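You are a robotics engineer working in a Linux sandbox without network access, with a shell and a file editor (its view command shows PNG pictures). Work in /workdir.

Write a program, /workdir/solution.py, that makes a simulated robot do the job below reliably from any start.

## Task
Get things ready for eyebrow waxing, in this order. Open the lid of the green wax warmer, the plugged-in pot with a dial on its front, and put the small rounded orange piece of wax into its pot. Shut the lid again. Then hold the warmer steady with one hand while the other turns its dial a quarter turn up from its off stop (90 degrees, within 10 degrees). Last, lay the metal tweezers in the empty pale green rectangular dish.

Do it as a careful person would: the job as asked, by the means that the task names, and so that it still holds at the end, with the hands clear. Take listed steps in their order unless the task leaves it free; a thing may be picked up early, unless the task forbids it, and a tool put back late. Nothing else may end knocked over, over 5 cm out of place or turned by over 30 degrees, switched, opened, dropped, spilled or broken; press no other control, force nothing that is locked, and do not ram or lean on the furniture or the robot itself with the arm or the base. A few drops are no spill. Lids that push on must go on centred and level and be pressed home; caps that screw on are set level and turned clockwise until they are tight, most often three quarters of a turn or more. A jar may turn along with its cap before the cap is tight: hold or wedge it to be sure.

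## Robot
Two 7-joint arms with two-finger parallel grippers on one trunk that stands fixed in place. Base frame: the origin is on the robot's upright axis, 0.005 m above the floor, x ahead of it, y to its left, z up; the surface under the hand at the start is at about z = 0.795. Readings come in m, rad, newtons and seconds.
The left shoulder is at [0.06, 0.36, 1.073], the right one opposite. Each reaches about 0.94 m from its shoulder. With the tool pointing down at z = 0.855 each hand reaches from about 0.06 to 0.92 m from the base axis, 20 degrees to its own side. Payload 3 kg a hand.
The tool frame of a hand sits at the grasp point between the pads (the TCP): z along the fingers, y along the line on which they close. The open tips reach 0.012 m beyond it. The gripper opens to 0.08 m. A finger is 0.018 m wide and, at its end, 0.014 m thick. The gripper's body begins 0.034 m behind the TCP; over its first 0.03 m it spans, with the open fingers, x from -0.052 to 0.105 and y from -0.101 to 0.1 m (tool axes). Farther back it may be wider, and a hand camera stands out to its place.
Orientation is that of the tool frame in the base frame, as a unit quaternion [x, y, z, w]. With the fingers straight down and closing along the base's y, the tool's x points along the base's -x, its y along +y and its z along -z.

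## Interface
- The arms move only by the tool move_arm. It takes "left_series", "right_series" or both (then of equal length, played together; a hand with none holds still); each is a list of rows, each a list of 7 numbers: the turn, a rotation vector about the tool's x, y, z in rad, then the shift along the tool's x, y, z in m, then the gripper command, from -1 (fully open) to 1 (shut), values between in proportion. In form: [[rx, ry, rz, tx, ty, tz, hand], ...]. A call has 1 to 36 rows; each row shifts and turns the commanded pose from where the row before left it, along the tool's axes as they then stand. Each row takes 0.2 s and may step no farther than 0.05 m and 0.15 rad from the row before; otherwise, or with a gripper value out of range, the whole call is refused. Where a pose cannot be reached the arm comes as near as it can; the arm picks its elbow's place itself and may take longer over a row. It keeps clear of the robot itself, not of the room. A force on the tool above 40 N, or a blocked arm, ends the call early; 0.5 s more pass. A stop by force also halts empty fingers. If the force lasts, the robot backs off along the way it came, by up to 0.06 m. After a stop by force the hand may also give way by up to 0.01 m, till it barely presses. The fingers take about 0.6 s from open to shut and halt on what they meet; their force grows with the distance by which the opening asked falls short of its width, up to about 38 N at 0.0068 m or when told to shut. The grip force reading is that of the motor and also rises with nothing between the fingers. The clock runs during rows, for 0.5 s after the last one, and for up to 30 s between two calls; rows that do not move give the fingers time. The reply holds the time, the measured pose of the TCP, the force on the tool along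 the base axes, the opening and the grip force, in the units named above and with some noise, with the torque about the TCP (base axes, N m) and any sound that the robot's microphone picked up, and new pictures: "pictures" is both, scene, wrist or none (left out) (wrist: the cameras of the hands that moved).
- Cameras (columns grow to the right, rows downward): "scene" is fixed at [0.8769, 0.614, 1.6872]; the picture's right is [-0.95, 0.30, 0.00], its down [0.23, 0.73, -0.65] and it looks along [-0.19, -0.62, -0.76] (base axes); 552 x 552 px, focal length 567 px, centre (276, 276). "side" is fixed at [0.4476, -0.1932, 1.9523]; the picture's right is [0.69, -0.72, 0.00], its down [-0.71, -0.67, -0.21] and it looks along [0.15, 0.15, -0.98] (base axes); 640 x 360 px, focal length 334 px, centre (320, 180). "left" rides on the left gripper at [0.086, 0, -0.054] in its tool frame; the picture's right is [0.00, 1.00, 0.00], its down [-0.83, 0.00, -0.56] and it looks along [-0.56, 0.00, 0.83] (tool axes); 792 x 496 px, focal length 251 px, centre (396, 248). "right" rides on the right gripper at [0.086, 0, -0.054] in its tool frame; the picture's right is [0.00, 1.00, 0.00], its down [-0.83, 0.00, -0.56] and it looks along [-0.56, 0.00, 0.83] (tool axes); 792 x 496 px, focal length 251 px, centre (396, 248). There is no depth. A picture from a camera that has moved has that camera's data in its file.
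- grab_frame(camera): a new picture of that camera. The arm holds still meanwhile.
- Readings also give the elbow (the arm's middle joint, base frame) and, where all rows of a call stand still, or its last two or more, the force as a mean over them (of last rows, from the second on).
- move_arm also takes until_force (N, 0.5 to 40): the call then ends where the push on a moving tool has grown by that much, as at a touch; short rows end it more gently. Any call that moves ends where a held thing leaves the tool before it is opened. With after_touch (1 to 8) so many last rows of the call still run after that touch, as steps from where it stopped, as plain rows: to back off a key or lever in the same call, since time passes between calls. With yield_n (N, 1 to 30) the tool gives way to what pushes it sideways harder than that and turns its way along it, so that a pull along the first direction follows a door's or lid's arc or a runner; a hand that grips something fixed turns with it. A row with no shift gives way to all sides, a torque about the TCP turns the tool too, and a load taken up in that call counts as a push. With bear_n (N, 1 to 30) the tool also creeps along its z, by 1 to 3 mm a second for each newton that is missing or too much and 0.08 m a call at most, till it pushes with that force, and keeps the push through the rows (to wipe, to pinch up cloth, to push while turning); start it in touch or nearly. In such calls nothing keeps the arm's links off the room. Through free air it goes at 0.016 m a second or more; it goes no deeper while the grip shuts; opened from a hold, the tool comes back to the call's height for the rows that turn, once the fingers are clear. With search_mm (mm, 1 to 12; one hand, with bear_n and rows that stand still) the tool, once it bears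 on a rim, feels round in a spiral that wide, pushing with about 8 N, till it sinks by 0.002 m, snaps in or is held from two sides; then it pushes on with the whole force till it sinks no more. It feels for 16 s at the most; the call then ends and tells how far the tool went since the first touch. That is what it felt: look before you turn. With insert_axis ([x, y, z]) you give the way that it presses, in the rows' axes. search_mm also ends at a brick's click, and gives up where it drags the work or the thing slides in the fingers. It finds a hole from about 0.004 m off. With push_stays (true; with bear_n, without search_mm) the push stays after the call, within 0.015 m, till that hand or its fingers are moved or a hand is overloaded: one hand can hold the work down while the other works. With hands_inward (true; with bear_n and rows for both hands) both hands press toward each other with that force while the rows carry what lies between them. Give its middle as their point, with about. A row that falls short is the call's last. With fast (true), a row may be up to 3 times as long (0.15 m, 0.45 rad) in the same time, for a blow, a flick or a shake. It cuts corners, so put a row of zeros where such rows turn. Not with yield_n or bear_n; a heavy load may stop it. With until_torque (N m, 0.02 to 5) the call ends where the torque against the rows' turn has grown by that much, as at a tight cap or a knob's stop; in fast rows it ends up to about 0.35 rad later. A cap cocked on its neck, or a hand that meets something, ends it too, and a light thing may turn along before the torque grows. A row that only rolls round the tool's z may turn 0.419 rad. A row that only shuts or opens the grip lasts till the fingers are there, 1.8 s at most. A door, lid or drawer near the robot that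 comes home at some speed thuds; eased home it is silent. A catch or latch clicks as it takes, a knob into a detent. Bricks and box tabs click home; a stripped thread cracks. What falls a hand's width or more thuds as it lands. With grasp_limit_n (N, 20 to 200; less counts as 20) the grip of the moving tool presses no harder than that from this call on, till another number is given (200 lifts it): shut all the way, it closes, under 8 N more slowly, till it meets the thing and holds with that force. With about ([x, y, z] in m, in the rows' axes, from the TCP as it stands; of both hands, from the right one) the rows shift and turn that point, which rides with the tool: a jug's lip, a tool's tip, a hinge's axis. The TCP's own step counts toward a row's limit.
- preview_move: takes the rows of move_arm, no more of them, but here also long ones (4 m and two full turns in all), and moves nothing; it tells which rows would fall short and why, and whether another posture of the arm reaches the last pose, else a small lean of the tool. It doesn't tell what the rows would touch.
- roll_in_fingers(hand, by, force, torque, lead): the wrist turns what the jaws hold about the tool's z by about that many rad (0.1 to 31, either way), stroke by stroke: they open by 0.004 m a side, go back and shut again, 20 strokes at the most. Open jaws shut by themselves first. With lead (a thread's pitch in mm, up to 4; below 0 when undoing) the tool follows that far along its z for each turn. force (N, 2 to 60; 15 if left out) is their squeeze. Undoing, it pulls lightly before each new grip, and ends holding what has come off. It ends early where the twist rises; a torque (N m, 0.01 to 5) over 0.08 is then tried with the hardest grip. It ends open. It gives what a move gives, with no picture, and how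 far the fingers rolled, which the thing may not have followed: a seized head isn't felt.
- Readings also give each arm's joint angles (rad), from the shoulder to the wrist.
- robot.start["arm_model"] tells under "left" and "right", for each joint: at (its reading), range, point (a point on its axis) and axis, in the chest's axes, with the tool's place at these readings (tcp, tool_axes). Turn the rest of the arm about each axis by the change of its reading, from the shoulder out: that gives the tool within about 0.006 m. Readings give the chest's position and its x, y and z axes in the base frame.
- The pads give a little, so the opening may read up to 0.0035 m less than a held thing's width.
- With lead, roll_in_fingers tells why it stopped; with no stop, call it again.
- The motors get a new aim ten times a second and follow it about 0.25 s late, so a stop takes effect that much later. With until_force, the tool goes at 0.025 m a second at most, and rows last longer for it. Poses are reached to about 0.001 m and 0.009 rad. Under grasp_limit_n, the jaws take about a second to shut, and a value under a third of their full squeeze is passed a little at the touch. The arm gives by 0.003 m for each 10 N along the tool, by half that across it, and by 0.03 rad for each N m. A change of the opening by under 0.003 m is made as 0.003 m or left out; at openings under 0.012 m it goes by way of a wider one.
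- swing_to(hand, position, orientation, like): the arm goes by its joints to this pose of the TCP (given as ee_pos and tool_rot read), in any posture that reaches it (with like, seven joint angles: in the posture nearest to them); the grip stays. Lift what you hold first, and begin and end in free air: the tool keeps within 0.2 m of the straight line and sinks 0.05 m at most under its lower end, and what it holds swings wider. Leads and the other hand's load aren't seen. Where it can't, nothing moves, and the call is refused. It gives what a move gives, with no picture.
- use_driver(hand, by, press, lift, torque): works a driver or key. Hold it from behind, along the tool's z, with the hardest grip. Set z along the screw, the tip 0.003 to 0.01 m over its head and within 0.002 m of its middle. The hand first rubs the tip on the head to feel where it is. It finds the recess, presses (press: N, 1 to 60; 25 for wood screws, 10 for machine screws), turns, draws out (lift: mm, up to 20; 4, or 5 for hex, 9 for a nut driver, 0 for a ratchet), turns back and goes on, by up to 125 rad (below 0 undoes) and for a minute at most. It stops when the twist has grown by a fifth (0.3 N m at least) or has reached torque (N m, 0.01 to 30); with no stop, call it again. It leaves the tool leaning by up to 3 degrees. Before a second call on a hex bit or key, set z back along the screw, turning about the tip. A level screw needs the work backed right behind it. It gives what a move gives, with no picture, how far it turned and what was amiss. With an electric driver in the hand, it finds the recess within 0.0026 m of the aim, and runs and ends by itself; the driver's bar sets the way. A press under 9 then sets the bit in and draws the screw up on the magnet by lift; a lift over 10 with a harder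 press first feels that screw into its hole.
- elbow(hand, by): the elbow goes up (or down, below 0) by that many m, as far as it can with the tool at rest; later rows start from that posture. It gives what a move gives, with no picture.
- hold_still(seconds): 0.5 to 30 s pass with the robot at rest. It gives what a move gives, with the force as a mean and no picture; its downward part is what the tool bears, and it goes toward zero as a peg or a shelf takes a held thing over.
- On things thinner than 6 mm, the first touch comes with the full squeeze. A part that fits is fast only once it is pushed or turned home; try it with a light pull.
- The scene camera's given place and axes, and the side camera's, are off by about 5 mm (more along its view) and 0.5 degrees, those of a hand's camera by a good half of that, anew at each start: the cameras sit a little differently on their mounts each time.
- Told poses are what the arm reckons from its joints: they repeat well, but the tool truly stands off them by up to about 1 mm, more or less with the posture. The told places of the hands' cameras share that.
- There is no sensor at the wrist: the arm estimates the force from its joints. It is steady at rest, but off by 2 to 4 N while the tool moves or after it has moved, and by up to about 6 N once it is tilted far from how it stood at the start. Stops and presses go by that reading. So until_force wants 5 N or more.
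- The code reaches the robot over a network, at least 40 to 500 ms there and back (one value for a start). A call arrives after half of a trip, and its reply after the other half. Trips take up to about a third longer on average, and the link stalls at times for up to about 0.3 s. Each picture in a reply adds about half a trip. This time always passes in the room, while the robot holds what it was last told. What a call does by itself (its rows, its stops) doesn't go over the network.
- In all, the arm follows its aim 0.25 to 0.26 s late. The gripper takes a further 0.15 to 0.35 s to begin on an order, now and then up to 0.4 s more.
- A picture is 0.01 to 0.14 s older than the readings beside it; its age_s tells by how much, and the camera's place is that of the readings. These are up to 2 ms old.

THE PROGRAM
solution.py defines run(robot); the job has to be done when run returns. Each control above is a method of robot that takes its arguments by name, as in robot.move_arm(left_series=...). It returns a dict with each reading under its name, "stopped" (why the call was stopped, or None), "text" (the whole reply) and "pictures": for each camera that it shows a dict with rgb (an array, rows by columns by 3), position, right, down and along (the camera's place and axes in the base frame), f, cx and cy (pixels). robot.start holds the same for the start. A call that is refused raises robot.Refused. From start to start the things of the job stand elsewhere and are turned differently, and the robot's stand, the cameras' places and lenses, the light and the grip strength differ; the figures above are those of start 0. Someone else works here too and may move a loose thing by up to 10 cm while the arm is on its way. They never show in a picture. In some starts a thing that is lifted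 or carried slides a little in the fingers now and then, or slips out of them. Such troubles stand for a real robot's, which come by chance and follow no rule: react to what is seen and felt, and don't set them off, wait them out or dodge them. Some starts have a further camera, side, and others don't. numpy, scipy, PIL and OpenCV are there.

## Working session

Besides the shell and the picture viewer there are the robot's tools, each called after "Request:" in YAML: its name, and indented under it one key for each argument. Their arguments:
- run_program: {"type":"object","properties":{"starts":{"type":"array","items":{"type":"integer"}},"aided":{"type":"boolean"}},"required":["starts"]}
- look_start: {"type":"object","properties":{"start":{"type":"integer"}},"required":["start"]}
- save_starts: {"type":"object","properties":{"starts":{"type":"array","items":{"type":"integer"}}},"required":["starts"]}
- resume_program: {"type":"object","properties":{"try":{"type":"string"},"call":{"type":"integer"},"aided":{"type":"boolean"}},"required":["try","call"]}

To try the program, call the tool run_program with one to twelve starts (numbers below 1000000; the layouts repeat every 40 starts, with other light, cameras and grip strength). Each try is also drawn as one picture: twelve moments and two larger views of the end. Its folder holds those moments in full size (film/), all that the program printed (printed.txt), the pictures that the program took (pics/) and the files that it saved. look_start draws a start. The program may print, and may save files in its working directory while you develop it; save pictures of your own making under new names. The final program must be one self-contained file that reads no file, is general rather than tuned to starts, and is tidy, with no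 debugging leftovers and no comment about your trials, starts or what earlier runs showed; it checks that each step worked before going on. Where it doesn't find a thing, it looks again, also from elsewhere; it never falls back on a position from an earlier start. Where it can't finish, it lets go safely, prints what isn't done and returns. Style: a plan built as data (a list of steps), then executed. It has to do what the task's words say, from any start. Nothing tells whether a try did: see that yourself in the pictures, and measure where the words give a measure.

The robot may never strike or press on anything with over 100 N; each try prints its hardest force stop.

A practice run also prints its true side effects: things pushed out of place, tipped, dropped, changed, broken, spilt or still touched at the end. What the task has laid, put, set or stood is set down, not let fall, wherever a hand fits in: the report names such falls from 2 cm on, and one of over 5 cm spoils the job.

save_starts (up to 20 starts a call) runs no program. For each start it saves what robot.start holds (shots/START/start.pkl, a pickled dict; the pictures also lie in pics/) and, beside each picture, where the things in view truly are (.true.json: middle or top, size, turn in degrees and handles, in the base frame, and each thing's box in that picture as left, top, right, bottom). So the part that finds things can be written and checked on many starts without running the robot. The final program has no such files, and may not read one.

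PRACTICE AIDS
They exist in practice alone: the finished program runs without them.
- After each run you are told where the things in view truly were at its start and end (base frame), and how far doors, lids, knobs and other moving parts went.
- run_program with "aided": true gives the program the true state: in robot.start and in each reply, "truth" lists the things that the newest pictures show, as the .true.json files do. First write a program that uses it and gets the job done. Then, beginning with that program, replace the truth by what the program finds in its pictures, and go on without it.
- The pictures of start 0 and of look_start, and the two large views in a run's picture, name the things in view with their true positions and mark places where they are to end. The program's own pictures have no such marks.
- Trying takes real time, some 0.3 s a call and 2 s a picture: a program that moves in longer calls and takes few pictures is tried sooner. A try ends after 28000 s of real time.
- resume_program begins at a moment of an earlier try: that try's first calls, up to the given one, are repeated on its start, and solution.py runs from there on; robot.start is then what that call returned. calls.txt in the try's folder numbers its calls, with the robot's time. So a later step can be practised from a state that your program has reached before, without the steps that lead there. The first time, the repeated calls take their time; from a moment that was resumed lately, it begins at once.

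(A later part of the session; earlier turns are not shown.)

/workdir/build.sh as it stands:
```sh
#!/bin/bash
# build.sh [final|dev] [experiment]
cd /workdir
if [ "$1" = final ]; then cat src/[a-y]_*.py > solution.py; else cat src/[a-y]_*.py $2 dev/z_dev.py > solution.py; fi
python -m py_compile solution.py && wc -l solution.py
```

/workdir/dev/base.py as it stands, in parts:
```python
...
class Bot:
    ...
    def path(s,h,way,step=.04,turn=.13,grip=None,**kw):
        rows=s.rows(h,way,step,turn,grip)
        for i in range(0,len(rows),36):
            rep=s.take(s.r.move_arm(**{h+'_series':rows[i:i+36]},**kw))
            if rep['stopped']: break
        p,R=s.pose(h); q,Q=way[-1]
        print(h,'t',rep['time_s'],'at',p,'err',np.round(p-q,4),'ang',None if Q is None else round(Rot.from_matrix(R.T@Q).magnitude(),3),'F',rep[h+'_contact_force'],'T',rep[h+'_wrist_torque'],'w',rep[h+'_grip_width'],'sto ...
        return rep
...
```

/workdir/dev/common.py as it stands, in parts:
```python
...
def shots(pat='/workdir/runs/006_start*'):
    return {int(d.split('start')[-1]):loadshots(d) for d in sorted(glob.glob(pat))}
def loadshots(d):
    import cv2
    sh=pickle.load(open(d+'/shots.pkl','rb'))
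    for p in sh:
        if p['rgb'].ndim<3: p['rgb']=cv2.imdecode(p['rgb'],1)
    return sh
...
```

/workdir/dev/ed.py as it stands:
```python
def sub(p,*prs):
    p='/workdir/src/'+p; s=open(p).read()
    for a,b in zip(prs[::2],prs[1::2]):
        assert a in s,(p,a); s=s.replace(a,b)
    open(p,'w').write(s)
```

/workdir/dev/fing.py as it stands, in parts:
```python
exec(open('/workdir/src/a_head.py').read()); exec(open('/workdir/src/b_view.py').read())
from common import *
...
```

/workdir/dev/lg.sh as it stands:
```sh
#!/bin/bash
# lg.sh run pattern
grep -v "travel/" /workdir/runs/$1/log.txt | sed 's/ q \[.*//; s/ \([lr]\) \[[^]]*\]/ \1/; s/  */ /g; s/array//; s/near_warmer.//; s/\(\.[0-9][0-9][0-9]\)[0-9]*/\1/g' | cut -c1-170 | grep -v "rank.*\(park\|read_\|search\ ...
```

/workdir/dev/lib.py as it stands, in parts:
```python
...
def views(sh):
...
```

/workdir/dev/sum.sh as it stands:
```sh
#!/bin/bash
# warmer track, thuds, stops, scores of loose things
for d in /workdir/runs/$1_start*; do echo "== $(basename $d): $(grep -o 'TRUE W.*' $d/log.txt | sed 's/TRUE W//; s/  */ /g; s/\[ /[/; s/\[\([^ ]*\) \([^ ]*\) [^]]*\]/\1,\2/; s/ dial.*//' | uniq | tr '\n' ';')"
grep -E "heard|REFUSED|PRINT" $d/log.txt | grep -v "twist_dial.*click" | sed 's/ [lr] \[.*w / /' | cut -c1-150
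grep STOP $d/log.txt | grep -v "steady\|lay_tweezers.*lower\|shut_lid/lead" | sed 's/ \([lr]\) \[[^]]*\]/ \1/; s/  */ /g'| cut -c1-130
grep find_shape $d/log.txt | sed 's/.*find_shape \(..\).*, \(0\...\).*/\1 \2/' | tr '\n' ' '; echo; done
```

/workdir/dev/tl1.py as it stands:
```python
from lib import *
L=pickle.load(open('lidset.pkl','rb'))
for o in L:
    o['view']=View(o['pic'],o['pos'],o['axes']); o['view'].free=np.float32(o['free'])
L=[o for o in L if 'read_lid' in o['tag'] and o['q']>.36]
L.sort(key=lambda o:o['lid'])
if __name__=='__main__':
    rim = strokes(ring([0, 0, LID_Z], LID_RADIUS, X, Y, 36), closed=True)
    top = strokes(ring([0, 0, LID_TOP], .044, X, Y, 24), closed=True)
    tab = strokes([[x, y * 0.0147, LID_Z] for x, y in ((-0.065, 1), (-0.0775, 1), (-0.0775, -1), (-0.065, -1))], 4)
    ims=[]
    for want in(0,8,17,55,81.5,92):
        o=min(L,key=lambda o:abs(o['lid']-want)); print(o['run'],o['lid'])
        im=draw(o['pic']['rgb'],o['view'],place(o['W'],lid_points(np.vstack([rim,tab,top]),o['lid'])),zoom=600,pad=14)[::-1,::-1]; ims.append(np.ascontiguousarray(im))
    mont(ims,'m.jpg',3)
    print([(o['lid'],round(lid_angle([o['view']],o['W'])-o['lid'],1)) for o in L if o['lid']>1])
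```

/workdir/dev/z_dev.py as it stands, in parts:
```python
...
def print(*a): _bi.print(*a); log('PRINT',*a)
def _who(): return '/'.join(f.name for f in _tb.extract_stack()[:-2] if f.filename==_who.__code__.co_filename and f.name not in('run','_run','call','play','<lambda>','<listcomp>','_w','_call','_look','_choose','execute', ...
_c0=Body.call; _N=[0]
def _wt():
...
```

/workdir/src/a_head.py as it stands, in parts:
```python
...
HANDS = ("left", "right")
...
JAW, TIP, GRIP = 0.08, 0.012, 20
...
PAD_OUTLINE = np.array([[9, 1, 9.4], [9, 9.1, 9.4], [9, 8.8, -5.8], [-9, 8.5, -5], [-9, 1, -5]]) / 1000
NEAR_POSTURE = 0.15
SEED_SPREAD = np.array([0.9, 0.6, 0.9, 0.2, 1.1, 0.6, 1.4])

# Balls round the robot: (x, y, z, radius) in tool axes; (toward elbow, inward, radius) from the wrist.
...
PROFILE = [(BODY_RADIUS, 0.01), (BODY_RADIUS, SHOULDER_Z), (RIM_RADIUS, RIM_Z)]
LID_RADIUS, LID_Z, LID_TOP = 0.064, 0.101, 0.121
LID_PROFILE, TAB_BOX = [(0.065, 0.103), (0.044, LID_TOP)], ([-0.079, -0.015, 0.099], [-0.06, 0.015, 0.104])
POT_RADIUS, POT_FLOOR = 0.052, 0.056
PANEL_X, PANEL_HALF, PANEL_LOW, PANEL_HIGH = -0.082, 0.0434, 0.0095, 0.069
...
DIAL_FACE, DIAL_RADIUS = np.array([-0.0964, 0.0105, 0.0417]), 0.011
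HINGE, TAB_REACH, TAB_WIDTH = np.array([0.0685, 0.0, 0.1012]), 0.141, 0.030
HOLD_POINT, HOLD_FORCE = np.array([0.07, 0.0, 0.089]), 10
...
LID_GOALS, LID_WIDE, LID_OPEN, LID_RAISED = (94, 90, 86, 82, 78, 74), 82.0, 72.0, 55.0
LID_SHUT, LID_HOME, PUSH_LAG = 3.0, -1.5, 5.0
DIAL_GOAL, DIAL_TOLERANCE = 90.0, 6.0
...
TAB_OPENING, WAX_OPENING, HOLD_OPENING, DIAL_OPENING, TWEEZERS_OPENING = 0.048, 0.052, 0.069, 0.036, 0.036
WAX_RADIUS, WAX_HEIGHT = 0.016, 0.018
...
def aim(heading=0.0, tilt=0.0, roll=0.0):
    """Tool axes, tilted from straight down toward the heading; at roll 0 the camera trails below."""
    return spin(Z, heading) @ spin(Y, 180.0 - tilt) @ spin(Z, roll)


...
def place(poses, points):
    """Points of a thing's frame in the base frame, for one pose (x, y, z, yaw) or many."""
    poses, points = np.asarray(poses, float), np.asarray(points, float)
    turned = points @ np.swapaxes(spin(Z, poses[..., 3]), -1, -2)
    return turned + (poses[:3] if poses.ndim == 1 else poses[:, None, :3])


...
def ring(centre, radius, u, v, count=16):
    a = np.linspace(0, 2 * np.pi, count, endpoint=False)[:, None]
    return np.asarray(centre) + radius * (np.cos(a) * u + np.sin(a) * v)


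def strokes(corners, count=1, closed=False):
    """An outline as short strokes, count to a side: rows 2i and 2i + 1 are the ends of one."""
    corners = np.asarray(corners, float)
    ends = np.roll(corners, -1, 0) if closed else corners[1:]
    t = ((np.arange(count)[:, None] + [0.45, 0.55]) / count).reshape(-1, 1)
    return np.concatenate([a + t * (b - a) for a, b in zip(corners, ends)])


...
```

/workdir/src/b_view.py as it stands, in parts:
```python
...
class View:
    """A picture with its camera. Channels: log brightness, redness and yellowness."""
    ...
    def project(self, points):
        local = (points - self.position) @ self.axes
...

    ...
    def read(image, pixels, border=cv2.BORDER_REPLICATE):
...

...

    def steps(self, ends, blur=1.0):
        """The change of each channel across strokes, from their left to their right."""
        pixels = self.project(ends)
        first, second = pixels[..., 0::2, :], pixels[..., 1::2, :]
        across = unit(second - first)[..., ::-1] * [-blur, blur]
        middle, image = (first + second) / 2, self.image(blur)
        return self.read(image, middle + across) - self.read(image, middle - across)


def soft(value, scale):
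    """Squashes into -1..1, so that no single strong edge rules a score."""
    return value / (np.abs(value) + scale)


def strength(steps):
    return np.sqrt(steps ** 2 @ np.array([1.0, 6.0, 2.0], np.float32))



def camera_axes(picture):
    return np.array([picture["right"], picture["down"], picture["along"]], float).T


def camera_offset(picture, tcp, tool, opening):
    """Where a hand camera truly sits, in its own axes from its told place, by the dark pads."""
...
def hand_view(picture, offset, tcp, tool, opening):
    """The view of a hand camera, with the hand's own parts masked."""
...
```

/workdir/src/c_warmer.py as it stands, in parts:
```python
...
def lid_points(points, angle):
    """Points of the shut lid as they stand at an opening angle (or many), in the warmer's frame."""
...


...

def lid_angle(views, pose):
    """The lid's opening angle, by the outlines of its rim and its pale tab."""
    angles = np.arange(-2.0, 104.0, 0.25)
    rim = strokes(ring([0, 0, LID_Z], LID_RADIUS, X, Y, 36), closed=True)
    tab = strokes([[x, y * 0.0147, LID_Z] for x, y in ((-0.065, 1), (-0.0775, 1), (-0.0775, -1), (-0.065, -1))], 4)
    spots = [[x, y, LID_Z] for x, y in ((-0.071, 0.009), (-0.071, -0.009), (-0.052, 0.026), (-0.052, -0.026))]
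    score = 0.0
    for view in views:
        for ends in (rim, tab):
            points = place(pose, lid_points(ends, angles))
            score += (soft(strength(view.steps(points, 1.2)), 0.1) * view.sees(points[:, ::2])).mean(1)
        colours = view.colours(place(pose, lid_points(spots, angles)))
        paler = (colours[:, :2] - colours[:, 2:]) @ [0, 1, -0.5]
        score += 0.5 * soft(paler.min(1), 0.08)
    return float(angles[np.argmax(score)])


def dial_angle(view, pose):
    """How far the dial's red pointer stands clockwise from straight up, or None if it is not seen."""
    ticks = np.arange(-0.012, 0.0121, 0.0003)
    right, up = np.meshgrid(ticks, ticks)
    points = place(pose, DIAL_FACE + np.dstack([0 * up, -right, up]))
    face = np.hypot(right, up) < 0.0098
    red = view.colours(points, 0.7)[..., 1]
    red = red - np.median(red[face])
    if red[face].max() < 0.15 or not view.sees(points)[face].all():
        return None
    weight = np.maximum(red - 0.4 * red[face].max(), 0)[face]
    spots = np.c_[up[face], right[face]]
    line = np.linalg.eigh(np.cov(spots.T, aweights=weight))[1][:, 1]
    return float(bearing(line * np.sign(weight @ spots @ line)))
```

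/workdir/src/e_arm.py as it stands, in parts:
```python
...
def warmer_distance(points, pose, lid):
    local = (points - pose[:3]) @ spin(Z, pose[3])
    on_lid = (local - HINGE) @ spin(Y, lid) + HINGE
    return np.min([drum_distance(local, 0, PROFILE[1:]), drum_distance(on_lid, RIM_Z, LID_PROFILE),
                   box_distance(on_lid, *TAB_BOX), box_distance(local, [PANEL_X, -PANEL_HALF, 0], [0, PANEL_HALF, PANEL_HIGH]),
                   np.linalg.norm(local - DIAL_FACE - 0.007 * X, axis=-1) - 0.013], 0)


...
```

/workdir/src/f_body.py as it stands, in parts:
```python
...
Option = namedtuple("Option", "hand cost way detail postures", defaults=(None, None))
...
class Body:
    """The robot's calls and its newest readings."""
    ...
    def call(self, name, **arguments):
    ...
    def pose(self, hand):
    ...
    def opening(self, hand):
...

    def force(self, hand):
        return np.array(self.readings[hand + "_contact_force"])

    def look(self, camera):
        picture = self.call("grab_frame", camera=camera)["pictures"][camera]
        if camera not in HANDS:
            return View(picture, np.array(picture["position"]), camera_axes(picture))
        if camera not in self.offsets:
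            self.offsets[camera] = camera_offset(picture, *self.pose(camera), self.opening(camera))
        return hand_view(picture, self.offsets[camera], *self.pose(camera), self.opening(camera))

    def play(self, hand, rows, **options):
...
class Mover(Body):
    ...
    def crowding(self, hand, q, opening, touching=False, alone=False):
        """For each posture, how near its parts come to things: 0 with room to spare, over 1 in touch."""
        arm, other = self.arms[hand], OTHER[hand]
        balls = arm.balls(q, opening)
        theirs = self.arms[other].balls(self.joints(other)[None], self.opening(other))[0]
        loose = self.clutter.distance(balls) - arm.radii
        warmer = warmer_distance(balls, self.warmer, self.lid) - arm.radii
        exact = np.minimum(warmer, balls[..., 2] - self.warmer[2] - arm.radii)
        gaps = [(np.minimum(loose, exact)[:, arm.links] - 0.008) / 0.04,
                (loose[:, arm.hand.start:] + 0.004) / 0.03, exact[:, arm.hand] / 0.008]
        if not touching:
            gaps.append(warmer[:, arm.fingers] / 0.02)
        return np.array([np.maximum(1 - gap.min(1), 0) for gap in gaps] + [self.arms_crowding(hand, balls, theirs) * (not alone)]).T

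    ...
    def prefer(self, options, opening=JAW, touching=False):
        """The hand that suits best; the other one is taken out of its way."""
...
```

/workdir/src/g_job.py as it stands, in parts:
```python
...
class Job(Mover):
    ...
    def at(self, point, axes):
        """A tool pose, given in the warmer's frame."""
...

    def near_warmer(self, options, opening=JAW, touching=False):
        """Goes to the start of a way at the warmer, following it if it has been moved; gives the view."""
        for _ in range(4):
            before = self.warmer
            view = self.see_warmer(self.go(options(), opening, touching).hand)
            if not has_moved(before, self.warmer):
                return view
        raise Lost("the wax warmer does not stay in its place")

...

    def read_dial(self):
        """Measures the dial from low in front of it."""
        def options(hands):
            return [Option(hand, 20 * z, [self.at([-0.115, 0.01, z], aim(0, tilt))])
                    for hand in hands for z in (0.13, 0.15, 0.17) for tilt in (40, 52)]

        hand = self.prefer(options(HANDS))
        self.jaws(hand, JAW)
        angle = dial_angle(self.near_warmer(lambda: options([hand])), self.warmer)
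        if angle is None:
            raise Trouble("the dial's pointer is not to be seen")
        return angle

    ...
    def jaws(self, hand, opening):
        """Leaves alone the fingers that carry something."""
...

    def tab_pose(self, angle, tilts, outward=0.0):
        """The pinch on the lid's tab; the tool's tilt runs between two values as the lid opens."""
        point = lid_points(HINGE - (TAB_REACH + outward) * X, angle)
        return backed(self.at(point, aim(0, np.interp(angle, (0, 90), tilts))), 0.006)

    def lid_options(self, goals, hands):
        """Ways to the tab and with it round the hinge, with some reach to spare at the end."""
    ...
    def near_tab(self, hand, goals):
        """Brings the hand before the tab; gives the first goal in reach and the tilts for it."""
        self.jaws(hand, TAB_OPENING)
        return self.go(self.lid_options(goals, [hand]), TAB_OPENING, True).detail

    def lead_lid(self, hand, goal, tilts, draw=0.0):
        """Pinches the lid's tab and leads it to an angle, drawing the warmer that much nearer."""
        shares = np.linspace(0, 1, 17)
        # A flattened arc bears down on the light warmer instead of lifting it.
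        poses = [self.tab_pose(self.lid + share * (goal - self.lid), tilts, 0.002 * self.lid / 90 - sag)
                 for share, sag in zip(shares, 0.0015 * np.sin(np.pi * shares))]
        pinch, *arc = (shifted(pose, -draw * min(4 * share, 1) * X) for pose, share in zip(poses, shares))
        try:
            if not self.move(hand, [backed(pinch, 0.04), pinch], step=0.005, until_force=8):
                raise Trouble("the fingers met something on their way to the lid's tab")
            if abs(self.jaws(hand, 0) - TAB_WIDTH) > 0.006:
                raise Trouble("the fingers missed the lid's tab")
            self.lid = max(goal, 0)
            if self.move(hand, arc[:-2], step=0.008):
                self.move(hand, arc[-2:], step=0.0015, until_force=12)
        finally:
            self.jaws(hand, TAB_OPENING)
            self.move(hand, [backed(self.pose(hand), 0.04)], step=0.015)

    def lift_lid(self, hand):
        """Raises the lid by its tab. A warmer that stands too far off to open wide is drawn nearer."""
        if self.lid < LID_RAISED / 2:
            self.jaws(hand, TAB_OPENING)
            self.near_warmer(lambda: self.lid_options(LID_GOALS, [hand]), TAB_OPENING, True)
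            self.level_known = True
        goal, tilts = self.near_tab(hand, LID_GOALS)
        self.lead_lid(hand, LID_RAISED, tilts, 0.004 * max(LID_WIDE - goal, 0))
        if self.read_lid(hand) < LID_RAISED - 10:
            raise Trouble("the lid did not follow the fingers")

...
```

```bash
cd /workdir/dev && PYTHONPATH=. python - <<'E'
from ed import sub
import re
s=open('../src/c_warmer.py').read()
a=s.index('def lid_angle'); b=s.index('def dial_angle')
s=s[:a]+'''def lid_angle(views, pose):
    """The lid's opening angle, by the outlines of its green cover and its pale tab."""
    angles, score = np.arange(-2.0, 104.0, 0.25), 0.0
    cover = np.vstack([ring(z * Z, r, X, Y, 28) for r, z in LID_PROFILE])
    parts = [place(pose, lid_points(corners, angles)) for corners in (cover, list(itertools.product(*zip(*TAB_BOX))))]
    for view in views:
        cover, tab = (view.outlines(part) for part in parts)
        score += (2 * soft(strength(cover), 0.1) - soft(cover[..., 1], 0.02) + soft(strength(tab), 0.1)
                  + 0.5 * soft(tab @ [0, 1, -0.5], 0.02) + 0.3 * soft(tab[..., 0], 0.06)).mean(1)
    return float(angles[np.argmax(score)])


'''+s[b:]
open('../src/c_warmer.py','w').write(s)
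sub('b_view.py','''    def steps(self, ends, blur=1.0):
        """The change of each channel across strokes, from their left to their right."""
        pixels = self.project(ends)
        first, second''','''    def pixel_steps(self, pixels, blur):
        first, second''',
'''self.read(image, middle - across)
''','''self.read(image, middle - across)

    def steps(self, ends, blur=1.0):
        """The change of each channel across strokes, from their left to their right."""
        return self.pixel_steps(self.project(ends), blur)

    def outlines(self, bodies, count=48, blur=1.1):
        """The change of each channel inward across the outlines of convex bodies, given by their corners."""
        shares, pixels = strokes([[0], [1]], count).ravel(), []
        for corners in np.float32(self.project(bodies)):
            hull = cv2.convexHull(corners)[:, 0]
            hull = np.vstack([hull, hull[:1]]).T
            along = np.r_[0, np.cumsum(np.hypot(*np.diff(hull)))]
            pixels.append([np.interp(shares * along[-1], along, axis) for axis in hull])
        pixels = np.swapaxes(pixels, 1, 2)
        return self.pixel_steps(pixels, blur) * self.read(self.free, pixels[:, ::2], cv2.BORDER_CONSTANT)[..., None]
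''','np.float32))\n\n\n\n','np.float32))\n\n\n')
sub('a_head.py','''LID_RADIUS, LID_Z, LID_TOP = 0.064, 0.101, 0.121
LID_PROFILE, TAB_BOX = [(0.065, 0.103), (0.044, LID_TOP)], ([-0.079, -0.015, 0.099], [-0.06, 0.015, 0.104])
''','''LID_PROFILE, LID_TOP = [(0.0635, 0.099), (0.0635, 0.1025), (0.0445, 0.12)], 0.121
TAB_BOX = [-0.0765, -0.014, 0.1006], [-0.0625, 0.014, 0.105]
''','np.array([0.0685, 0.0, 0.1012]), 0.141,','np.array([0.068, 0.0, 0.1016]), 0.1405,',
'NEAR_POSTURE = 0.15\n','NEAR_POSTURE = 0.15\nCLEAR, AT_BODY, AT_LID = range(3)  # what of the warmer the fingers are meant to touch\n')
sub('e_arm.py','RIM_Z, LID_PROFILE)','RIM_Z, LID_PROFILE[1:])')
s=open('../src/f_body.py').read().replace('touching=False','touching=CLEAR')
open('../src/f_body.py','w').write(s)
sub('f_body.py','warmer_distance(balls, self.warmer, self.lid)','warmer_distance(balls, self.warmer, 0.0 if touching == AT_LID else self.lid)','if not touching:','if touching == CLEAR:',
'''    def look(self, camera):
        picture = self.call("grab_frame", camera=camera)["pictures"][camera]
        if camera not in HANDS:
            return View(picture, np.array(picture["position"]), camera_axes(picture))
        if camera not in self.offsets:
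            self.offsets[camera] = camera_offset(picture, *self.pose(camera), self.opening(camera))
        return hand_view(picture, self.offsets[camera], *self.pose(camera), self.opening(camera))
''','''    def look(self, hand):
        picture = self.call("grab_frame", camera=hand)["pictures"][hand]
        if hand not in self.offsets:
            self.offsets[hand] = camera_offset(picture, *self.pose(hand), self.opening(hand))
        return hand_view(picture, self.offsets[hand], *self.pose(hand), self.opening(hand))
''','''    def force(self, hand):
        return np.array(self.readings[hand + "_contact_force"])

''','')
s=open('z_dev.py').read().replace("_c0=Body.call;","Body.force=lambda self,h:np.array(self.readings[h+'_contact_force'])\n_c0=Body.call;"); open('z_dev.py','w').write(s)
s=open('../src/g_job.py').read().replace('touching=False','touching=CLEAR').replace('TAB_OPENING, True','TAB_OPENING, AT_LID')
s=re.sub(r'(WAX_RADIUS|DIAL_OPENING|JAW), True',r'\1, AT_BODY',s)
open('../src/g_job.py','w').write(s)
sub('g_job.py','''        if self.lid < LID_RAISED / 2:
            self.jaws(hand, TAB_OPENING)
            self.near_warmer(lambda: self.lid_options(LID_GOALS, [hand]), TAB_OPENING, AT_LID)
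            self.level_known = True
''','''        self.face_warmer([hand])
        self.level_known = True
''','''    def read_dial(self):
        """Measures the dial from low in front of it."""
        def options(hands):
            return [Option(hand, 20 * z, [self.at([-0.115, 0.01, z], aim(0, tilt))])
                    for hand in hands for z in (0.13, 0.15, 0.17) for tilt in (40, 52)]

        hand = self.prefer(options(HANDS))
        self.jaws(hand, JAW)
        angle = dial_angle(self.near_warmer(lambda: options([hand])), self.warmer)
''','''    def face_warmer(self, hands):
        """Measures the warmer from low in front of it; gives the view."""
        def options(among):
            return [Option(hand, 20 * z, [self.at([-0.115, 0.01, z], aim(0, tilt))])
                    for hand in among for z in (0.13, 0.15, 0.17) for tilt in (40, 52)]

        hand = self.prefer(options(hands))
        self.jaws(hand, JAW)
        return self.near_warmer(lambda: options([hand]))

    def read_dial(self):
        angle = dial_angle(self.face_warmer(HANDS), self.warmer)
''')
E
grep -n "True" ../src/g_job.py | cut -c1-140
python - <<'E'
from tl1 import *
e=np.array([lid_angle([o['view']],o['W'])-o['lid'] for o in L]); tr=np.array([o['lid'] for o in L])
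print([(e[k].mean().round(2).item(),e[k].std().round(2).item(),abs(e[k]).max().round(1).item()) for k in(tr<1,(tr>1)&(tr<30),(tr>30)&(tr<60),tr>60)])
for d in sorted(glob.glob('../runs/01[5-8]*')):
    if not os.path.exists(d+'/shots.pkl'): continue
    sh=views(loadshots(d)[:7]); t=time.time(); print(sh[0]['truth']['wax warmer lid']['now'],lid_angle([p['view'] for p in sh[:6]],sh[6]['warmer']),end=' | ')
print(time.time()-t)
E
cd .. && ./build.sh dev
```

```text
205:        self.level_known = True
279:            able = [hand for hand in HANDS if self.rank(self.wax_options(hand, pose, None), WAX_OPENING, alone=True)]
346:            self.play(hand, np.zeros((8, 6)), bear_n=HOLD_FORCE, push_stays=True, insert_axis=(-Z @ touch[1]).tolist())
416:            self.take(TWEEZERS, chosen, TWEEZERS_OPENING, onto=True)
420:        if self.lower(hand, way, onto=True) > 0.012:
[(0.18, 0.18, 0.5), (0.02, 0.21, 0.5), (-0.41, 0.31, 0.6), (-0.45, 0.88, 2.5)]
-0.0 1.0 | 17.0 17.0 | 12.9 13.0 | 1301 solution.pyTraceback (most recent call last):
  File "<stdin>", line 6, in <module>
IndexError: list index out of range
```

Request:
run_program:
  starts: [108,119,9,13,100]
  aided: true

```text
start 108: the program ran to its end; ended at 342 s after 151 calls; force stops 0; side effects: none; picture: runs/019_start108/film.png
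truly, at the start (base frame, m): wax warmer lid middle [0.876, 0.019, 0.937], turned to 20.0 degrees (shut 0.0, open 100.0); wax block middle [0.584, 0.142, 0.815], turned -177.0 degrees; wax warmer middle [0.867, 0.019, 0.855], turned -88.0 degrees; wax warmer dial middle [0.781, 0.026, 0.847], turned to 0.0 degrees (shut 0.0, open 140.0); tweezers middle [0.544, -0.054, 0.809], turned -118.0 degrees; wax dish middle [0.458, -0.4, 0.815], turned -58.0 degrees; dabber dish middle [0.65, -0.118, 0.896], slid to -0.0 (shut 0.0, open 0.004); makeup mirror head middle [0.898, -0.22, 1.038], turned to 0.0 degrees (shut 0.0, open 40.0); polish remover dabber middle [0.65, -0.118, 0.847], turned -88.0 degrees; gel pot lid middle [0.654, -0.228, 0.833], turned -88.0 degrees; hot roller middle [0.661, 0.236, 0.837], turned -88.0 degrees; hot roller middle [0.659, 0.316, 0.837], turned -88.0 degrees; hot roller middle [0.707, 0.278, 0.837], turned -88.0 degrees; first false fingernail middle [0.656, -0.296, 0.825], turned -88.0 degrees; gel polish pot middle [0.654, -0.228, 0.817], turned -88.0 degrees; second false fingernail middle [0.656, -0.312, 0.825], turned -88.0 degrees
truly, at the end (base frame, m): wax warmer lid middle [0.875, 0.021, 0.914], turned to -0.0 degrees (shut 0.0, open 100.0); wax block middle [41.484, 18.929, -99.985], turned 170.0 degrees; wax warmer middle [0.872, 0.021, 0.855], turned -87.0 degrees; wax warmer dial middle [0.786, 0.027, 0.847], turned to 88.5 degrees (shut 0.0, open 140.0); tweezers middle [0.459, -0.402, 0.813], turned -147.0 degrees; wax dish middle [0.458, -0.4, 0.815], turned -58.0 degrees; spare toothbrush head middle [0.621, 0.466, 0.844], turned -88.0 degrees; spare toothbrush head middle [0.622, 0.436, 0.844], turned -88.0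 degrees
truly, parts that move: wax warmer lid turns from 0 (shut) to 100 (open) degrees: 20 at the start, -0 to 89 on the way, -0 at the end; wax warmer dial turns from 0 (shut) to 140 (open) degrees: 0 at the start, 0 to 88.5 on the way, 88.5 at the end; dabber dish slides from 0 (shut) to 4 (open) mm: -0 at the start, -0 to -0 on the way, -0 at the end; makeup mirror head turns from 0 (shut) to 40 (open) degrees: 0 at the start, 0 to 0 on the way, 0 at the end; roller set switch turns from -11 (shut) to 11 (open) degrees: -11 at the start, -11 to -11 on the way, -11 at the end; roller set lid turns from 0 (shut) to 92 (open) degrees: -0 at the start, -0 to -0 on the way, -0 at the end; mirror light button slides from 0 (shut) to 2 (open) mm: -0 at the start, -0 to -0 on the way, -0 at the end; nail care drawer slides from 0 (shut) to 425 (open) mm: 0 at the start, 0 to 0 on the way, 0 at the end
Done.

start 119: the program ran to its end; ended at 375 s after 167 calls; force stops 0; side effects: none; picture: runs/019_start119/film.png
truly, at the start (base frame, m): wax warmer lid middle [0.876, -0.032, 0.908], turned to -0.0 degrees (shut 0.0, open 100.0); wax block middle [0.687, 0.114, 0.808], turned 159.0 degrees; wax warmer middle [0.873, -0.032, 0.848], turned -94.0 degrees; wax warmer dial middle [0.788, -0.015, 0.84], turned to 0.0 degrees (shut 0.0, open 140.0); tweezers middle [0.501, 0.086, 0.802], turned -61.0 degrees; wax dish middle [0.444, -0.158, 0.808], turned 146.0 degrees; hot roller middle [0.693, 0.207, 0.83], turned -94.0 degrees; makeup mirror head middle [0.878, -0.273, 1.031], turned to 0.0 degrees (shut 0.0, open 40.0); hot roller middle [0.699, 0.287, 0.83], turned -94.0 degrees; dabber dish middle [0.642, -0.144, 0.89], slid to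 -0.0 (shut 0.0, open 0.004); hot roller middle [0.743, 0.243, 0.83], turned -94.0 degrees; hot roller middle [0.749, 0.323, 0.83], turned -94.0 degrees; spare toothbrush head middle [0.675, 0.41, 0.837], turned -94.0 degrees; nail polish bottle middle [0.97, -0.311, 1.366], turned -91.0 degrees; gel pot lid middle [0.634, -0.254, 0.826], turned -94.0 degrees; nail polish bottle middle [0.972, -0.36, 1.366], turned -98.0 degrees
truly, at the end (base frame, m): wax warmer lid middle [0.888, -0.037, 0.908], turned to -0.0 degrees (shut 0.0, open 100.0); wax block middle [43.326, 14.288, -99.992], turned 93.0 degrees; wax warmer middle [0.885, -0.036, 0.848], turned -95.0 degrees; wax warmer dial middle [0.8, -0.019, 0.84], turned to 90.8 degrees (shut 0.0, open 140.0); tweezers middle [0.444, -0.157, 0.806], turned -124.0 degrees; wax dish middle [0.444, -0.158, 0.808], turned 146.0 degrees; fan timer dial middle [0.188, -0.703, 1.195], turned to 0.0 degrees (shut 0.0, open 270.0); fifth false fingernail middle [0.624, -0.385, 0.819], turned -94.0 degrees; fourth false fingernail middle [0.625, -0.37, 0.819], turned -94.0 degrees; third false fingernail middle [0.626, -0.354, 0.819], turned -94.0 degrees
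truly, parts that move: wax warmer lid turns from 0 (shut) to 100 (open) degrees: -0 at the start, -0 to 89 on the way, -0 at the end; wax warmer dial turns from 0 (shut) to 140 (open) degrees: 0 at the start, 0 to 90.8 on the way, 90.8 at the end; makeup mirror head turns from 0 (shut) to 40 (open) degrees: 0 at the start, 0 to 0 on the way, 0 at the end; dabber dish slides from 0 (shut) to 4 (open) mm: -0 at the start, -0 to -0 on the way, -0 at the end; mirror light button slides from 0 (shut) to 2 (open) mm: -0 at the start, -0 to -0 on the way, -0 at the end; roller set switch turns from -11 (shut) to 11 (open) degrees: -11 at the start, -11 to -11 on the way, -11 at the end; roller set lid turns from 0 (shut) to 92 (open) degrees: -0 at the start, -0 to -0 on the way, -0 at the end; nail care drawer slides from 0 (shut) to 425 (open) mm: 0 at the start, 0 to 0 on the way, 0 at the end
shut the lid: the lid stands at 82 degrees
Done.

start 9: the program ran to its end; ended at 344 s after 147 calls; force stops 0; side effects: none; picture: runs/019_start9/film.png
truly, at the start (base frame, m): wax warmer lid middle [0.833, -0.053, 0.905], turned to -0.0 degrees (shut 0.0, open 100.0); wax block middle [0.663, -0.053, 0.805], turned -64.0 degrees; wax warmer middle [0.83, -0.054, 0.845], turned -84.0 degrees; wax warmer dial middle [0.743, -0.053, 0.837], turned to 0.0 degrees (shut 0.0, open 140.0); tweezers middle [0.383, -0.022, 0.799], turned 24.0 degrees; wax dish middle [0.455, -0.347, 0.805], turned 101.0 degrees; dabber dish middle [0.618, -0.175, 0.886], slid to -0.0 (shut 0.0, open 0.004); hot roller middle [0.645, 0.179, 0.827], turned -91.0 degrees; hot roller middle [0.646, 0.259, 0.827], turned -91.0 degrees; hot roller middle [0.692, 0.218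, 0.827], turned -91.0 degrees; roller set lid middle [0.846, 0.243, 0.887], turned to -0.0 degrees (shut 0.0, open 92.0); makeup mirror head middle [0.862, -0.288, 1.028], turned to 0.0 degrees (shut 0.0, open 40.0); hot roller middle [0.693, 0.298, 0.827], turned -91.0 degrees; polish remover dabber middle [0.618, -0.175, 0.838], turned -91.0 degrees; gel pot lid middle [0.617, -0.285, 0.823], turned -91.0 degrees; roller set switch middle [0.769, 0.173, 0.817], turned to -11.0 degrees (shut -11.0, open 11.0)
truly, at the end (base frame, m): wax warmer lid middle [0.832, -0.054, 0.905], turned to -0.0 degrees (shut 0.0, open 100.0); wax block middle [42.233, 17.1, -99.995], turned -87.0 degrees; wax warmer middle [0.83, -0.054, 0.845], turned -82.0 degrees; wax warmer dial middle [0.743, -0.056, 0.837], turned to 90.0 degrees (shut 0.0, open 140.0); tweezers middle [0.455, -0.344, 0.803], turned 11.0 degrees; wax dish middle [0.455, -0.347, 0.805], turned 101.0 degrees; spare toothbrush head middle [0.614, 0.41, 0.834], turned -91.0 degrees; spare toothbrush head middle [0.614, 0.38, 0.834], turned -91.0 degrees; fifth false fingernail middle [0.616, -0.417, 0.816], turned -91.0 degrees; fourth false fingernail middle [0.616, -0.401, 0.816], turned -91.0 degrees; third false fingernail middle [0.616, -0.385, 0.816], turned -91.0 degrees; second false fingernail middle [0.616, -0.369, 0.816], turned -91.0 degrees; first false fingernail middle [0.616, -0.353, 0.816], turned -91.0 degrees; press-on nail stand middle [0.616, -0.385, 0.805], turned -91.0 degrees
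truly, parts that move: wax warmer lid turns from 0 (shut) to 100 (open) degrees: -0 at the start, -0 to 92.2 on the way, -0 at the end; wax warmer dial turns from 0 (shut) to 140 (open) degrees: 0 at the start, 0 to 90 on the way, 90 at the end; dabber dish slides from 0 (shut) to 4 (open) mm: -0 at the start, -0 to -0 on the way, -0 at the end; roller set lid turns from 0 (shut) to 92 (open) degrees: -0 at the start, -0 to -0 on the way, -0 at the end; makeup mirror head turns from 0 (shut) to 40 (open) degrees: 0 at the start, 0 to 0 on the way, 0 at the end; roller set switch turns from -11 (shut) to 11 (open) degrees: -11 at the start, -11 to -11 on the way, -11 at the end; mirror light button slides from 0 (shut) to 2 (open) mm: -0 at the start, -0 to -0 on the way, -0 at the end; nail care drawer slides from 0 (shut) to 425 (open) mm: 0 at the start, 0 to 0 on the way, 0 at the end
Done.

start 13: the program ran to its end; ended at 316 s after 147 calls; force stops 0; side effects: none; picture: runs/019_start13/film.png
truly, at the start (base frame, m): wax warmer lid middle [0.812, -0.083, 0.926], turned to 7.2 degrees (shut 0.0, open 100.0); wax block middle [0.516, 0.102, 0.818], turned -114.0 degrees; wax warmer middle [0.808, -0.082, 0.858], turned -92.0 degrees; wax warmer dial middle [0.723, -0.07, 0.85], turned to 0.0 degrees (shut 0.0, open 140.0); tweezers middle [0.413, -0.189, 0.812], turned -148.0 degrees; wax dish middle [0.399, -0.331, 0.818], turned -33.0 degrees; dabber dish middle [0.583, -0.205, 0.899], slid to -0.0 (shut 0.0, open 0.004); polish remover dabber middle [0.583, -0.205, 0.85], turned -92.0 degrees; gel pot lid middle [0.579, -0.315, 0.836], turned -92.0 degrees; hot roller middle [0.617, 0.148, 0.84], turned -92.0 degrees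; gel polish pot middle [0.579, -0.315, 0.82], turned -92.0 degrees; makeup mirror head middle [0.824, -0.323, 1.041], turned to 0.0 degrees (shut 0.0, open 40.0); hot roller middle [0.665, 0.186, 0.84], turned -92.0 degrees; hot roller middle [0.62, 0.228, 0.84], turned -92.0 degrees; first false fingernail middle [0.577, -0.383, 0.829], turned -92.0 degrees; second false fingernail middle [0.576, -0.399, 0.829], turned -92.0 degrees
truly, at the end (base frame, m): wax warmer lid middle [0.814, -0.085, 0.918], turned to -0.0 degrees (shut 0.0, open 100.0); wax block middle [42.572, 16.138, -99.982], turned -116.0 degrees; wax warmer middle [0.811, -0.085, 0.858], turned -93.0 degrees; wax warmer dial middle [0.726, -0.07, 0.85], turned to 91.8 degrees (shut 0.0, open 140.0); tweezers middle [0.403, -0.333, 0.816], turned -124.0 degrees; wax dish middle [0.399, -0.331, 0.818], turned -33.0 degrees; fifth false fingernail middle [0.575, -0.447, 0.829], turned -92.0 degrees; fourth false fingernail middle [0.575, -0.431, 0.829], turned -92.0 degrees; spare toothbrush head middle [0.591, 0.38, 0.847], turned -92.0 degrees; third false fingernail middle [0.576, -0.415, 0.829], turned -92.0 degrees; second false fingernail middle [0.576, -0.399, 0.829], turned -92.0 degrees; first false fingernail middle [0.577, -0.383, 0.829], turned -92.0 degrees; spare toothbrush head middle [0.59, 0.35, 0.847], turned -92.0 degrees; press-on nail stand middle [0.576, -0.415, 0.818], turned -92.0 degrees; gel pot lid middle [0.579, -0.315, 0.836], turned -92.0 degrees; dabber dish middle [0.583, -0.205, 0.899], slid to -0.0 (shut 0.0, open 0.004)
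truly, parts that move: wax warmer lid turns from 0 (shut) to 100 (open) degrees: 7.2 at the start, -0 to 93.1 on the way, -0 at the end; wax warmer dial turns from 0 (shut) to 140 (open) degrees: 0 at the start, 0 to 91.8 on the way, 91.8 at the end; dabber dish slides from 0 (shut) to 4 (open) mm: -0 at the start, -0 to -0 on the way, -0 at the end; makeup mirror head turns from 0 (shut) to 40 (open) degrees: 0 at the start, 0 to 0 on the way, 0 at the end; mirror light button slides from 0 (shut) to 2 (open) mm: -0 at the start, -0 to -0 on the way, -0 at the end; roller set switch turns from -11 (shut) to 11 (open) degrees: -11 at the start, -11 to -11 on the way, -11 at the end; roller set lid turns from 0 (shut) to 92 (open) degrees: -0 at the start, -0 to -0 on the way, -0 at the end
Done.

start 100: the program ran to its end; ended at 327 s after 155 calls; force stops 0; side effects: none; picture: runs/019_start100/film.png
truly, at the start (base frame, m): wax warmer lid middle [0.842, -0.058, 0.938], turned to 19.2 degrees (shut 0.0, open 100.0); wax block middle [0.463, 0.067, 0.816], turned 130.0 degrees; wax warmer middle [0.833, -0.057, 0.856], turned -94.0 degrees; wax warmer dial middle [0.748, -0.041, 0.848], turned to 0.0 degrees (shut 0.0, open 140.0); tweezers middle [0.491, -0.055, 0.81], turned -173.0 degrees; wax dish middle [0.447, -0.267, 0.816], turned 142.0 degrees; hot roller middle [0.658, 0.261, 0.838], turned -94.0 degrees; hot roller middle [0.652, 0.181, 0.838], turned -94.0 degrees; makeup mirror head middle [0.839, -0.298, 1.039], turned to 0.0 degrees (shut 0.0, open 40.0); hot roller middle [0.702, 0.218, 0.838], turned -94.0 degrees; hot roller middle [0.708, 0.297, 0.838], turned -94.0 degrees; nail polish bottle middle [0.931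, -0.337, 1.374], turned -90.0 degrees; spare toothbrush head middle [0.634, 0.384, 0.845], turned -94.0 degrees; nail polish bottle middle [0.933, -0.385, 1.374], turned -98.0 degrees; roller set lid middle [0.858, 0.232, 0.897], turned to -0.0 degrees (shut 0.0, open 92.0); nail polish bottle middle [0.93, -0.432, 1.374], turned -97.0 degrees
truly, at the end (base frame, m): wax warmer lid middle [0.842, -0.055, 0.915], turned to -0.0 degrees (shut 0.0, open 100.0); wax block middle [43.257, 14.35, -99.984], turned 126.0 degrees; wax warmer middle [0.84, -0.054, 0.856], turned -92.0 degrees; wax warmer dial middle [0.754, -0.041, 0.848], turned to 90.4 degrees (shut 0.0, open 140.0); tweezers middle [0.448, -0.266, 0.814], turned -128.0 degrees; wax dish middle [0.447, -0.267, 0.816], turned 142.0 degrees; fifth false fingernail middle [0.584, -0.411, 0.827], turned -94.0 degrees; fourth false fingernail middle [0.586, -0.395, 0.827], turned -94.0 degrees; third false fingernail middle [0.587, -0.379, 0.827], turned -94.0 degrees; second false fingernail middle [0.588, -0.363, 0.827], turned -94.0 degrees; first false fingernail middle [0.589, -0.347, 0.827], turned -94.0 degrees; press-on nail stand middle [0.587, -0.379, 0.816], turned -94.0 degrees; spare toothbrush head middle [0.637, 0.414, 0.845], turned -94.0 degrees; spare toothbrush head middle [0.634, 0.384, 0.845], turned -94.0 degrees; fifth false fingernail middle [0.634, -0.415, 0.827], turned -94.0 degrees; fourth false fingernail middle [0.635, -0.399, 0.827], turned -94.0 degrees
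truly, parts that move: wax warmer lid turns from 0 (shut) to 100 (open) degrees: 19.2 at the start, -0 to 93.4 on the way, -0 at the end; wax warmer dial turns from 0 (shut) to 140 (open) degrees: 0 at the start, 0 to 90.4 on the way, 90.4 at the end; makeup mirror head turns from 0 (shut) to 40 (open) degrees: 0 at the start, 0 to 0 on the way, 0 at the end; roller set lid turns from 0 (shut) to 92 (open) degrees: -0 at the start, -0 to -0 on the way, -0 at the end; dabber dish slides from 0 (shut) to 4 (open) mm: -0 at the start, -0 to -0 on the way, -0 at the end; mirror light button slides from 0 (shut) to 2 (open) mm: -0 at the start, -0 to -0 on the way, -0 at the end; roller set switch turns from -11 (shut) to 11 (open) degrees: -11 at the start, -11 to -11 on the way, -11 at the end; nail care drawer slides from 0 (shut) to 425 (open) mm: 25.8 at the start, 25.8 to 25.8 on the way, 25.8 at the end
Done.
```

```bash
cd /workdir/dev && ./sum.sh 019; ./lg.sh 019_start119 "shut_lid|lid_angle" | grep -v rank | sed -n 5,32p; ./lg.sh 019_start100 "shut_lid|lid_angle" | grep -v rank | sed -n 5,16p
```

```text
== 019_start100:  0.837,-0.057 lid 19.2; 0.838,-0.057 lid 54.9; 0.838,-0.057 lid 93.4; 0.841,-0.057 lid -0.0; 0.842,-0.056 lid -0.0; 0.843,-0.055 lid -0.0;
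PRINT Done.
wa 0.97 wa 0.96 wa 0.92 di 0.77 tw 0.90 tw 0.74 di 0.73 di 0.73 tw 0.71 
== 019_start108:  0.87,0.019 lid 20.0; 0.87,0.019 lid 55.4; 0.87,0.019 lid 89.0; 0.874,0.019 lid -0.0; 0.875,0.02 lid -0.0; 0.875,0.021 lid -0.0;
PRINT Done.
wa 0.95 wa 0.95 wa 0.91 di 0.78 tw 0.79 tw 0.83 di 0.66 di 0.68 tw 0.76 
== 019_start119:  0.877,-0.032 lid -0.0; 0.877,-0.033 lid 54.2; 0.877,-0.033 lid 89.0; 0.879,-0.033 lid 84.2; 0.888,-0.036 lid -0.0; 0.887,-0.037 lid -0.0; 0.888,-0.037 lid -0.0;
PRINT shut the lid: the lid stands at 82 degrees
90 186.4 shut_lid/lead_lid/move 0.0297 heard: thud
PRINT Done.
wa 0.93 wa 0.96 wa 0.92 di 0.75 tw 0.79 tw 0.72 di 0.71 di 0.73 tw 0.73 
== 019_start13:  0.811,-0.083 lid 7.2; 0.812,-0.083 lid 54.9; 0.812,-0.083 lid 93.1; 0.814,-0.085 lid -0.0;
PRINT Done.
wa 0.97 wa 0.96 wa 0.93 di 0.79 tw 0.85 tw 0.83 di 0.69 di 0.65 tw 0.65 
== 019_start9:  0.833,-0.054 lid -0.0; 0.833,-0.053 lid 55.2; 0.833,-0.053 lid 92.2; 0.833,-0.054 lid -0.0; 0.833,-0.053 lid -0.0;
PRINT Done.
wa 0.96 wa 0.97 wa 0.92 di 0.80 tw 0.87 tw 0.80 di 0.66 di 0.65 tw 0.82 
66 pic 15 right shut_lid/read_lid/see_warmer TRUE W [ 0.877 -0.033 0.799 -4.181] lid 89.0 dial 0.0
 lid_angle 87.0 0.0s
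67 135.0 shut_lid/near_tab/jaws/jaws r [-114.8 -61. 209.9] F [-0.4 1.5 1.8] w 0.047
72 146.1 shut_lid/lead_lid/move r [ 54.8 -0.6 244.7] F [ 0.7 -0.1 2.7] w 0.047
73 148.0 shut_lid/lead_lid/jaws/jaws r [ 54.4 -0.6 244.9] F [ 0.9 -0.6 2.5] w 0.029
74 149.5 shut_lid/lead_lid/move r [ 27.8 -0.2 242.2] F [2.2 0.8 2.6] w 0.020 STOP row 5 (right hand): the held thing left the tool; the commanded 
75 151.2 shut_lid/lead_lid/jaws/jaws r [ 27.9 0.1 242.4] F [1.4 0.1 1.9] w 0.048
76 152.8 shut_lid/lead_lid/move r [-10.1 -0. 255.5] F [1.2 0.8 2.7] w 0.048
77 154.2 shut_lid/read_lid/jaws/jaws r [ -9.9 -0.3 255.7] F [1.5 0.6 2.5] w 0.080
80 pic 16 right shut_lid/read_lid/see_warmer TRUE W [ 0.879 -0.033 0.799 -4.929] lid 84.2 dial 0.0
 lid_angle 82.5 0.0s
82 pic 17 right shut_lid/read_lid/see_warmer TRUE W [ 0.879 -0.033 0.799 -4.929] lid 84.2 dial 0.0
 lid_angle 82.0 0.0s
83 164.8 shut_lid/near_tab/jaws/jaws r [-114.9 -61.4 210.5] F [1. 1.4 0.6] w 0.047
87 173.7 shut_lid/lead_lid/move r [ 42.1 0.1 243.4] F [0.9 0.7 2.2] w 0.047
88 175.5 shut_lid/lead_lid/jaws/jaws r [ 42.1 0.2 243.5] F [1.4 0.5 1.9] w 0.029
89 181.9 shut_lid/lead_lid/move r [-77.1 -1.1 127.6] F [2.2 0.4 2.8] w 0.029
90 186.4 shut_lid/lead_lid/move r [-78.9 -0.4 104.1] F [ 0.3 -1.1 7.4] w 0.029 heard: thud
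91 188.7 shut_lid/lead_lid/jaws/jaws r [-79. -0.5 104.1] F [ 1. -0.6 2.3] w 0.047
92 190.1 shut_lid/lead_lid/move r [-110.8 -0.4 125.6] F [ 1.4 -0.1 1.7] w 0.047
93 191.8 shut_lid/read_lid/jaws/jaws r [-110.8 -0.2 125.6] F [ 1.3 -0.1 1.9] w 0.079
95 pic 18 right shut_lid/read_lid/see_warmer TRUE W [ 0.888 -0.036 0.799 -4.929] lid -0.0 dial 0.0
 lid_angle 0.25 0.0s
143 pic 22 left shut_lid/read_lid/see_warmer TRUE W [ 0.888 -0.037 0.799 -4.986] lid -0.0 dial 90.8
 lid_angle 0.5 0.0s
69 pic 15 right shut_lid/read_lid/see_warmer TRUE W [ 0.838 -0.057 0.807 -3.806] lid 93.4 dial 0.0
 lid_angle 93.0 0.0s
70 127.0 shut_lid/near_tab/jaws/jaws r [-114.7 -62.3 210.3] F [ 0.2 1.5 -0.4] w 0.048
74 137.5 shut_lid/lead_lid/move r [ 69. 0.1 246.3] F [ 0.4 2.3 -0.2] w 0.048
75 139.0 shut_lid/lead_lid/jaws/jaws r [ 69.1 -0.3 246.2] F [0.3 0.9 0. ] w 0.029
76 145.3 shut_lid/lead_lid/move r [-77.6 1.4 129.7] F [-3.3 0.4 0.6] w 0.029
77 150.0 shut_lid/lead_lid/move r [-78.1 0.1 106. ] F [-1.2 0.6 7.7] w 0.029
78 151.7 shut_lid/lead_lid/jaws/jaws r [-78.1 0. 106. ] F [-0.1 1. 0.5] w 0.047
79 153.0 shut_lid/lead_lid/move r [-109.7 -0.2 126.4] F [ 0.9 1.5 -1. ] w 0.047
80 154.3 shut_lid/read_lid/jaws/jaws r [-109.5 -0.3 126.6] F [ 0.7 1.6 -1. ] w 0.079
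83 pic 16 right shut_lid/read_lid/see_warmer TRUE W [ 0.841 -0.057 0.807 -3.43 ] lid -0.0 dial 0.0
 lid_angle 0.25 0.0s
```

```bash
cd /workdir/dev && PYTHONPATH=. python - <<'E'
from ed import sub
sub('a_head.py','HINGE, TAB_REACH, TAB_WIDTH = np.array([0.068, 0.0, 0.1016]), 0.1405, 0.030','HINGE, TAB, TAB_WIDTH = np.array([0.0677, 0.0, 0.1018]), np.array([-0.0725, 0.0, 0.1028]), 0.030','3.0, -1.5, 5.0','3.0, -2.0, 5.3')
sub('g_job.py','''    def tab_pose(self, angle, tilts, outward=0.0):''','''    def tab_pose(self, angle, tilts, outward=0.0, deeper=0.0):''',
'''HINGE - (TAB_REACH + outward) * X, angle)''','''TAB - outward * X, angle)''','tilts))), 0.006)','tilts))), 0.006 - deeper)',
'''        shares = np.linspace(0, 1, 17)
''','''        shares, upright = np.linspace(0, 1, 17), self.lid / 90
''','0.002 * self.lid / 90 - sag)','0.002 * upright - sag, 0.003 * upright)')
E
cd .. && ./build.sh dev
```

```text
1301 solution.py
```

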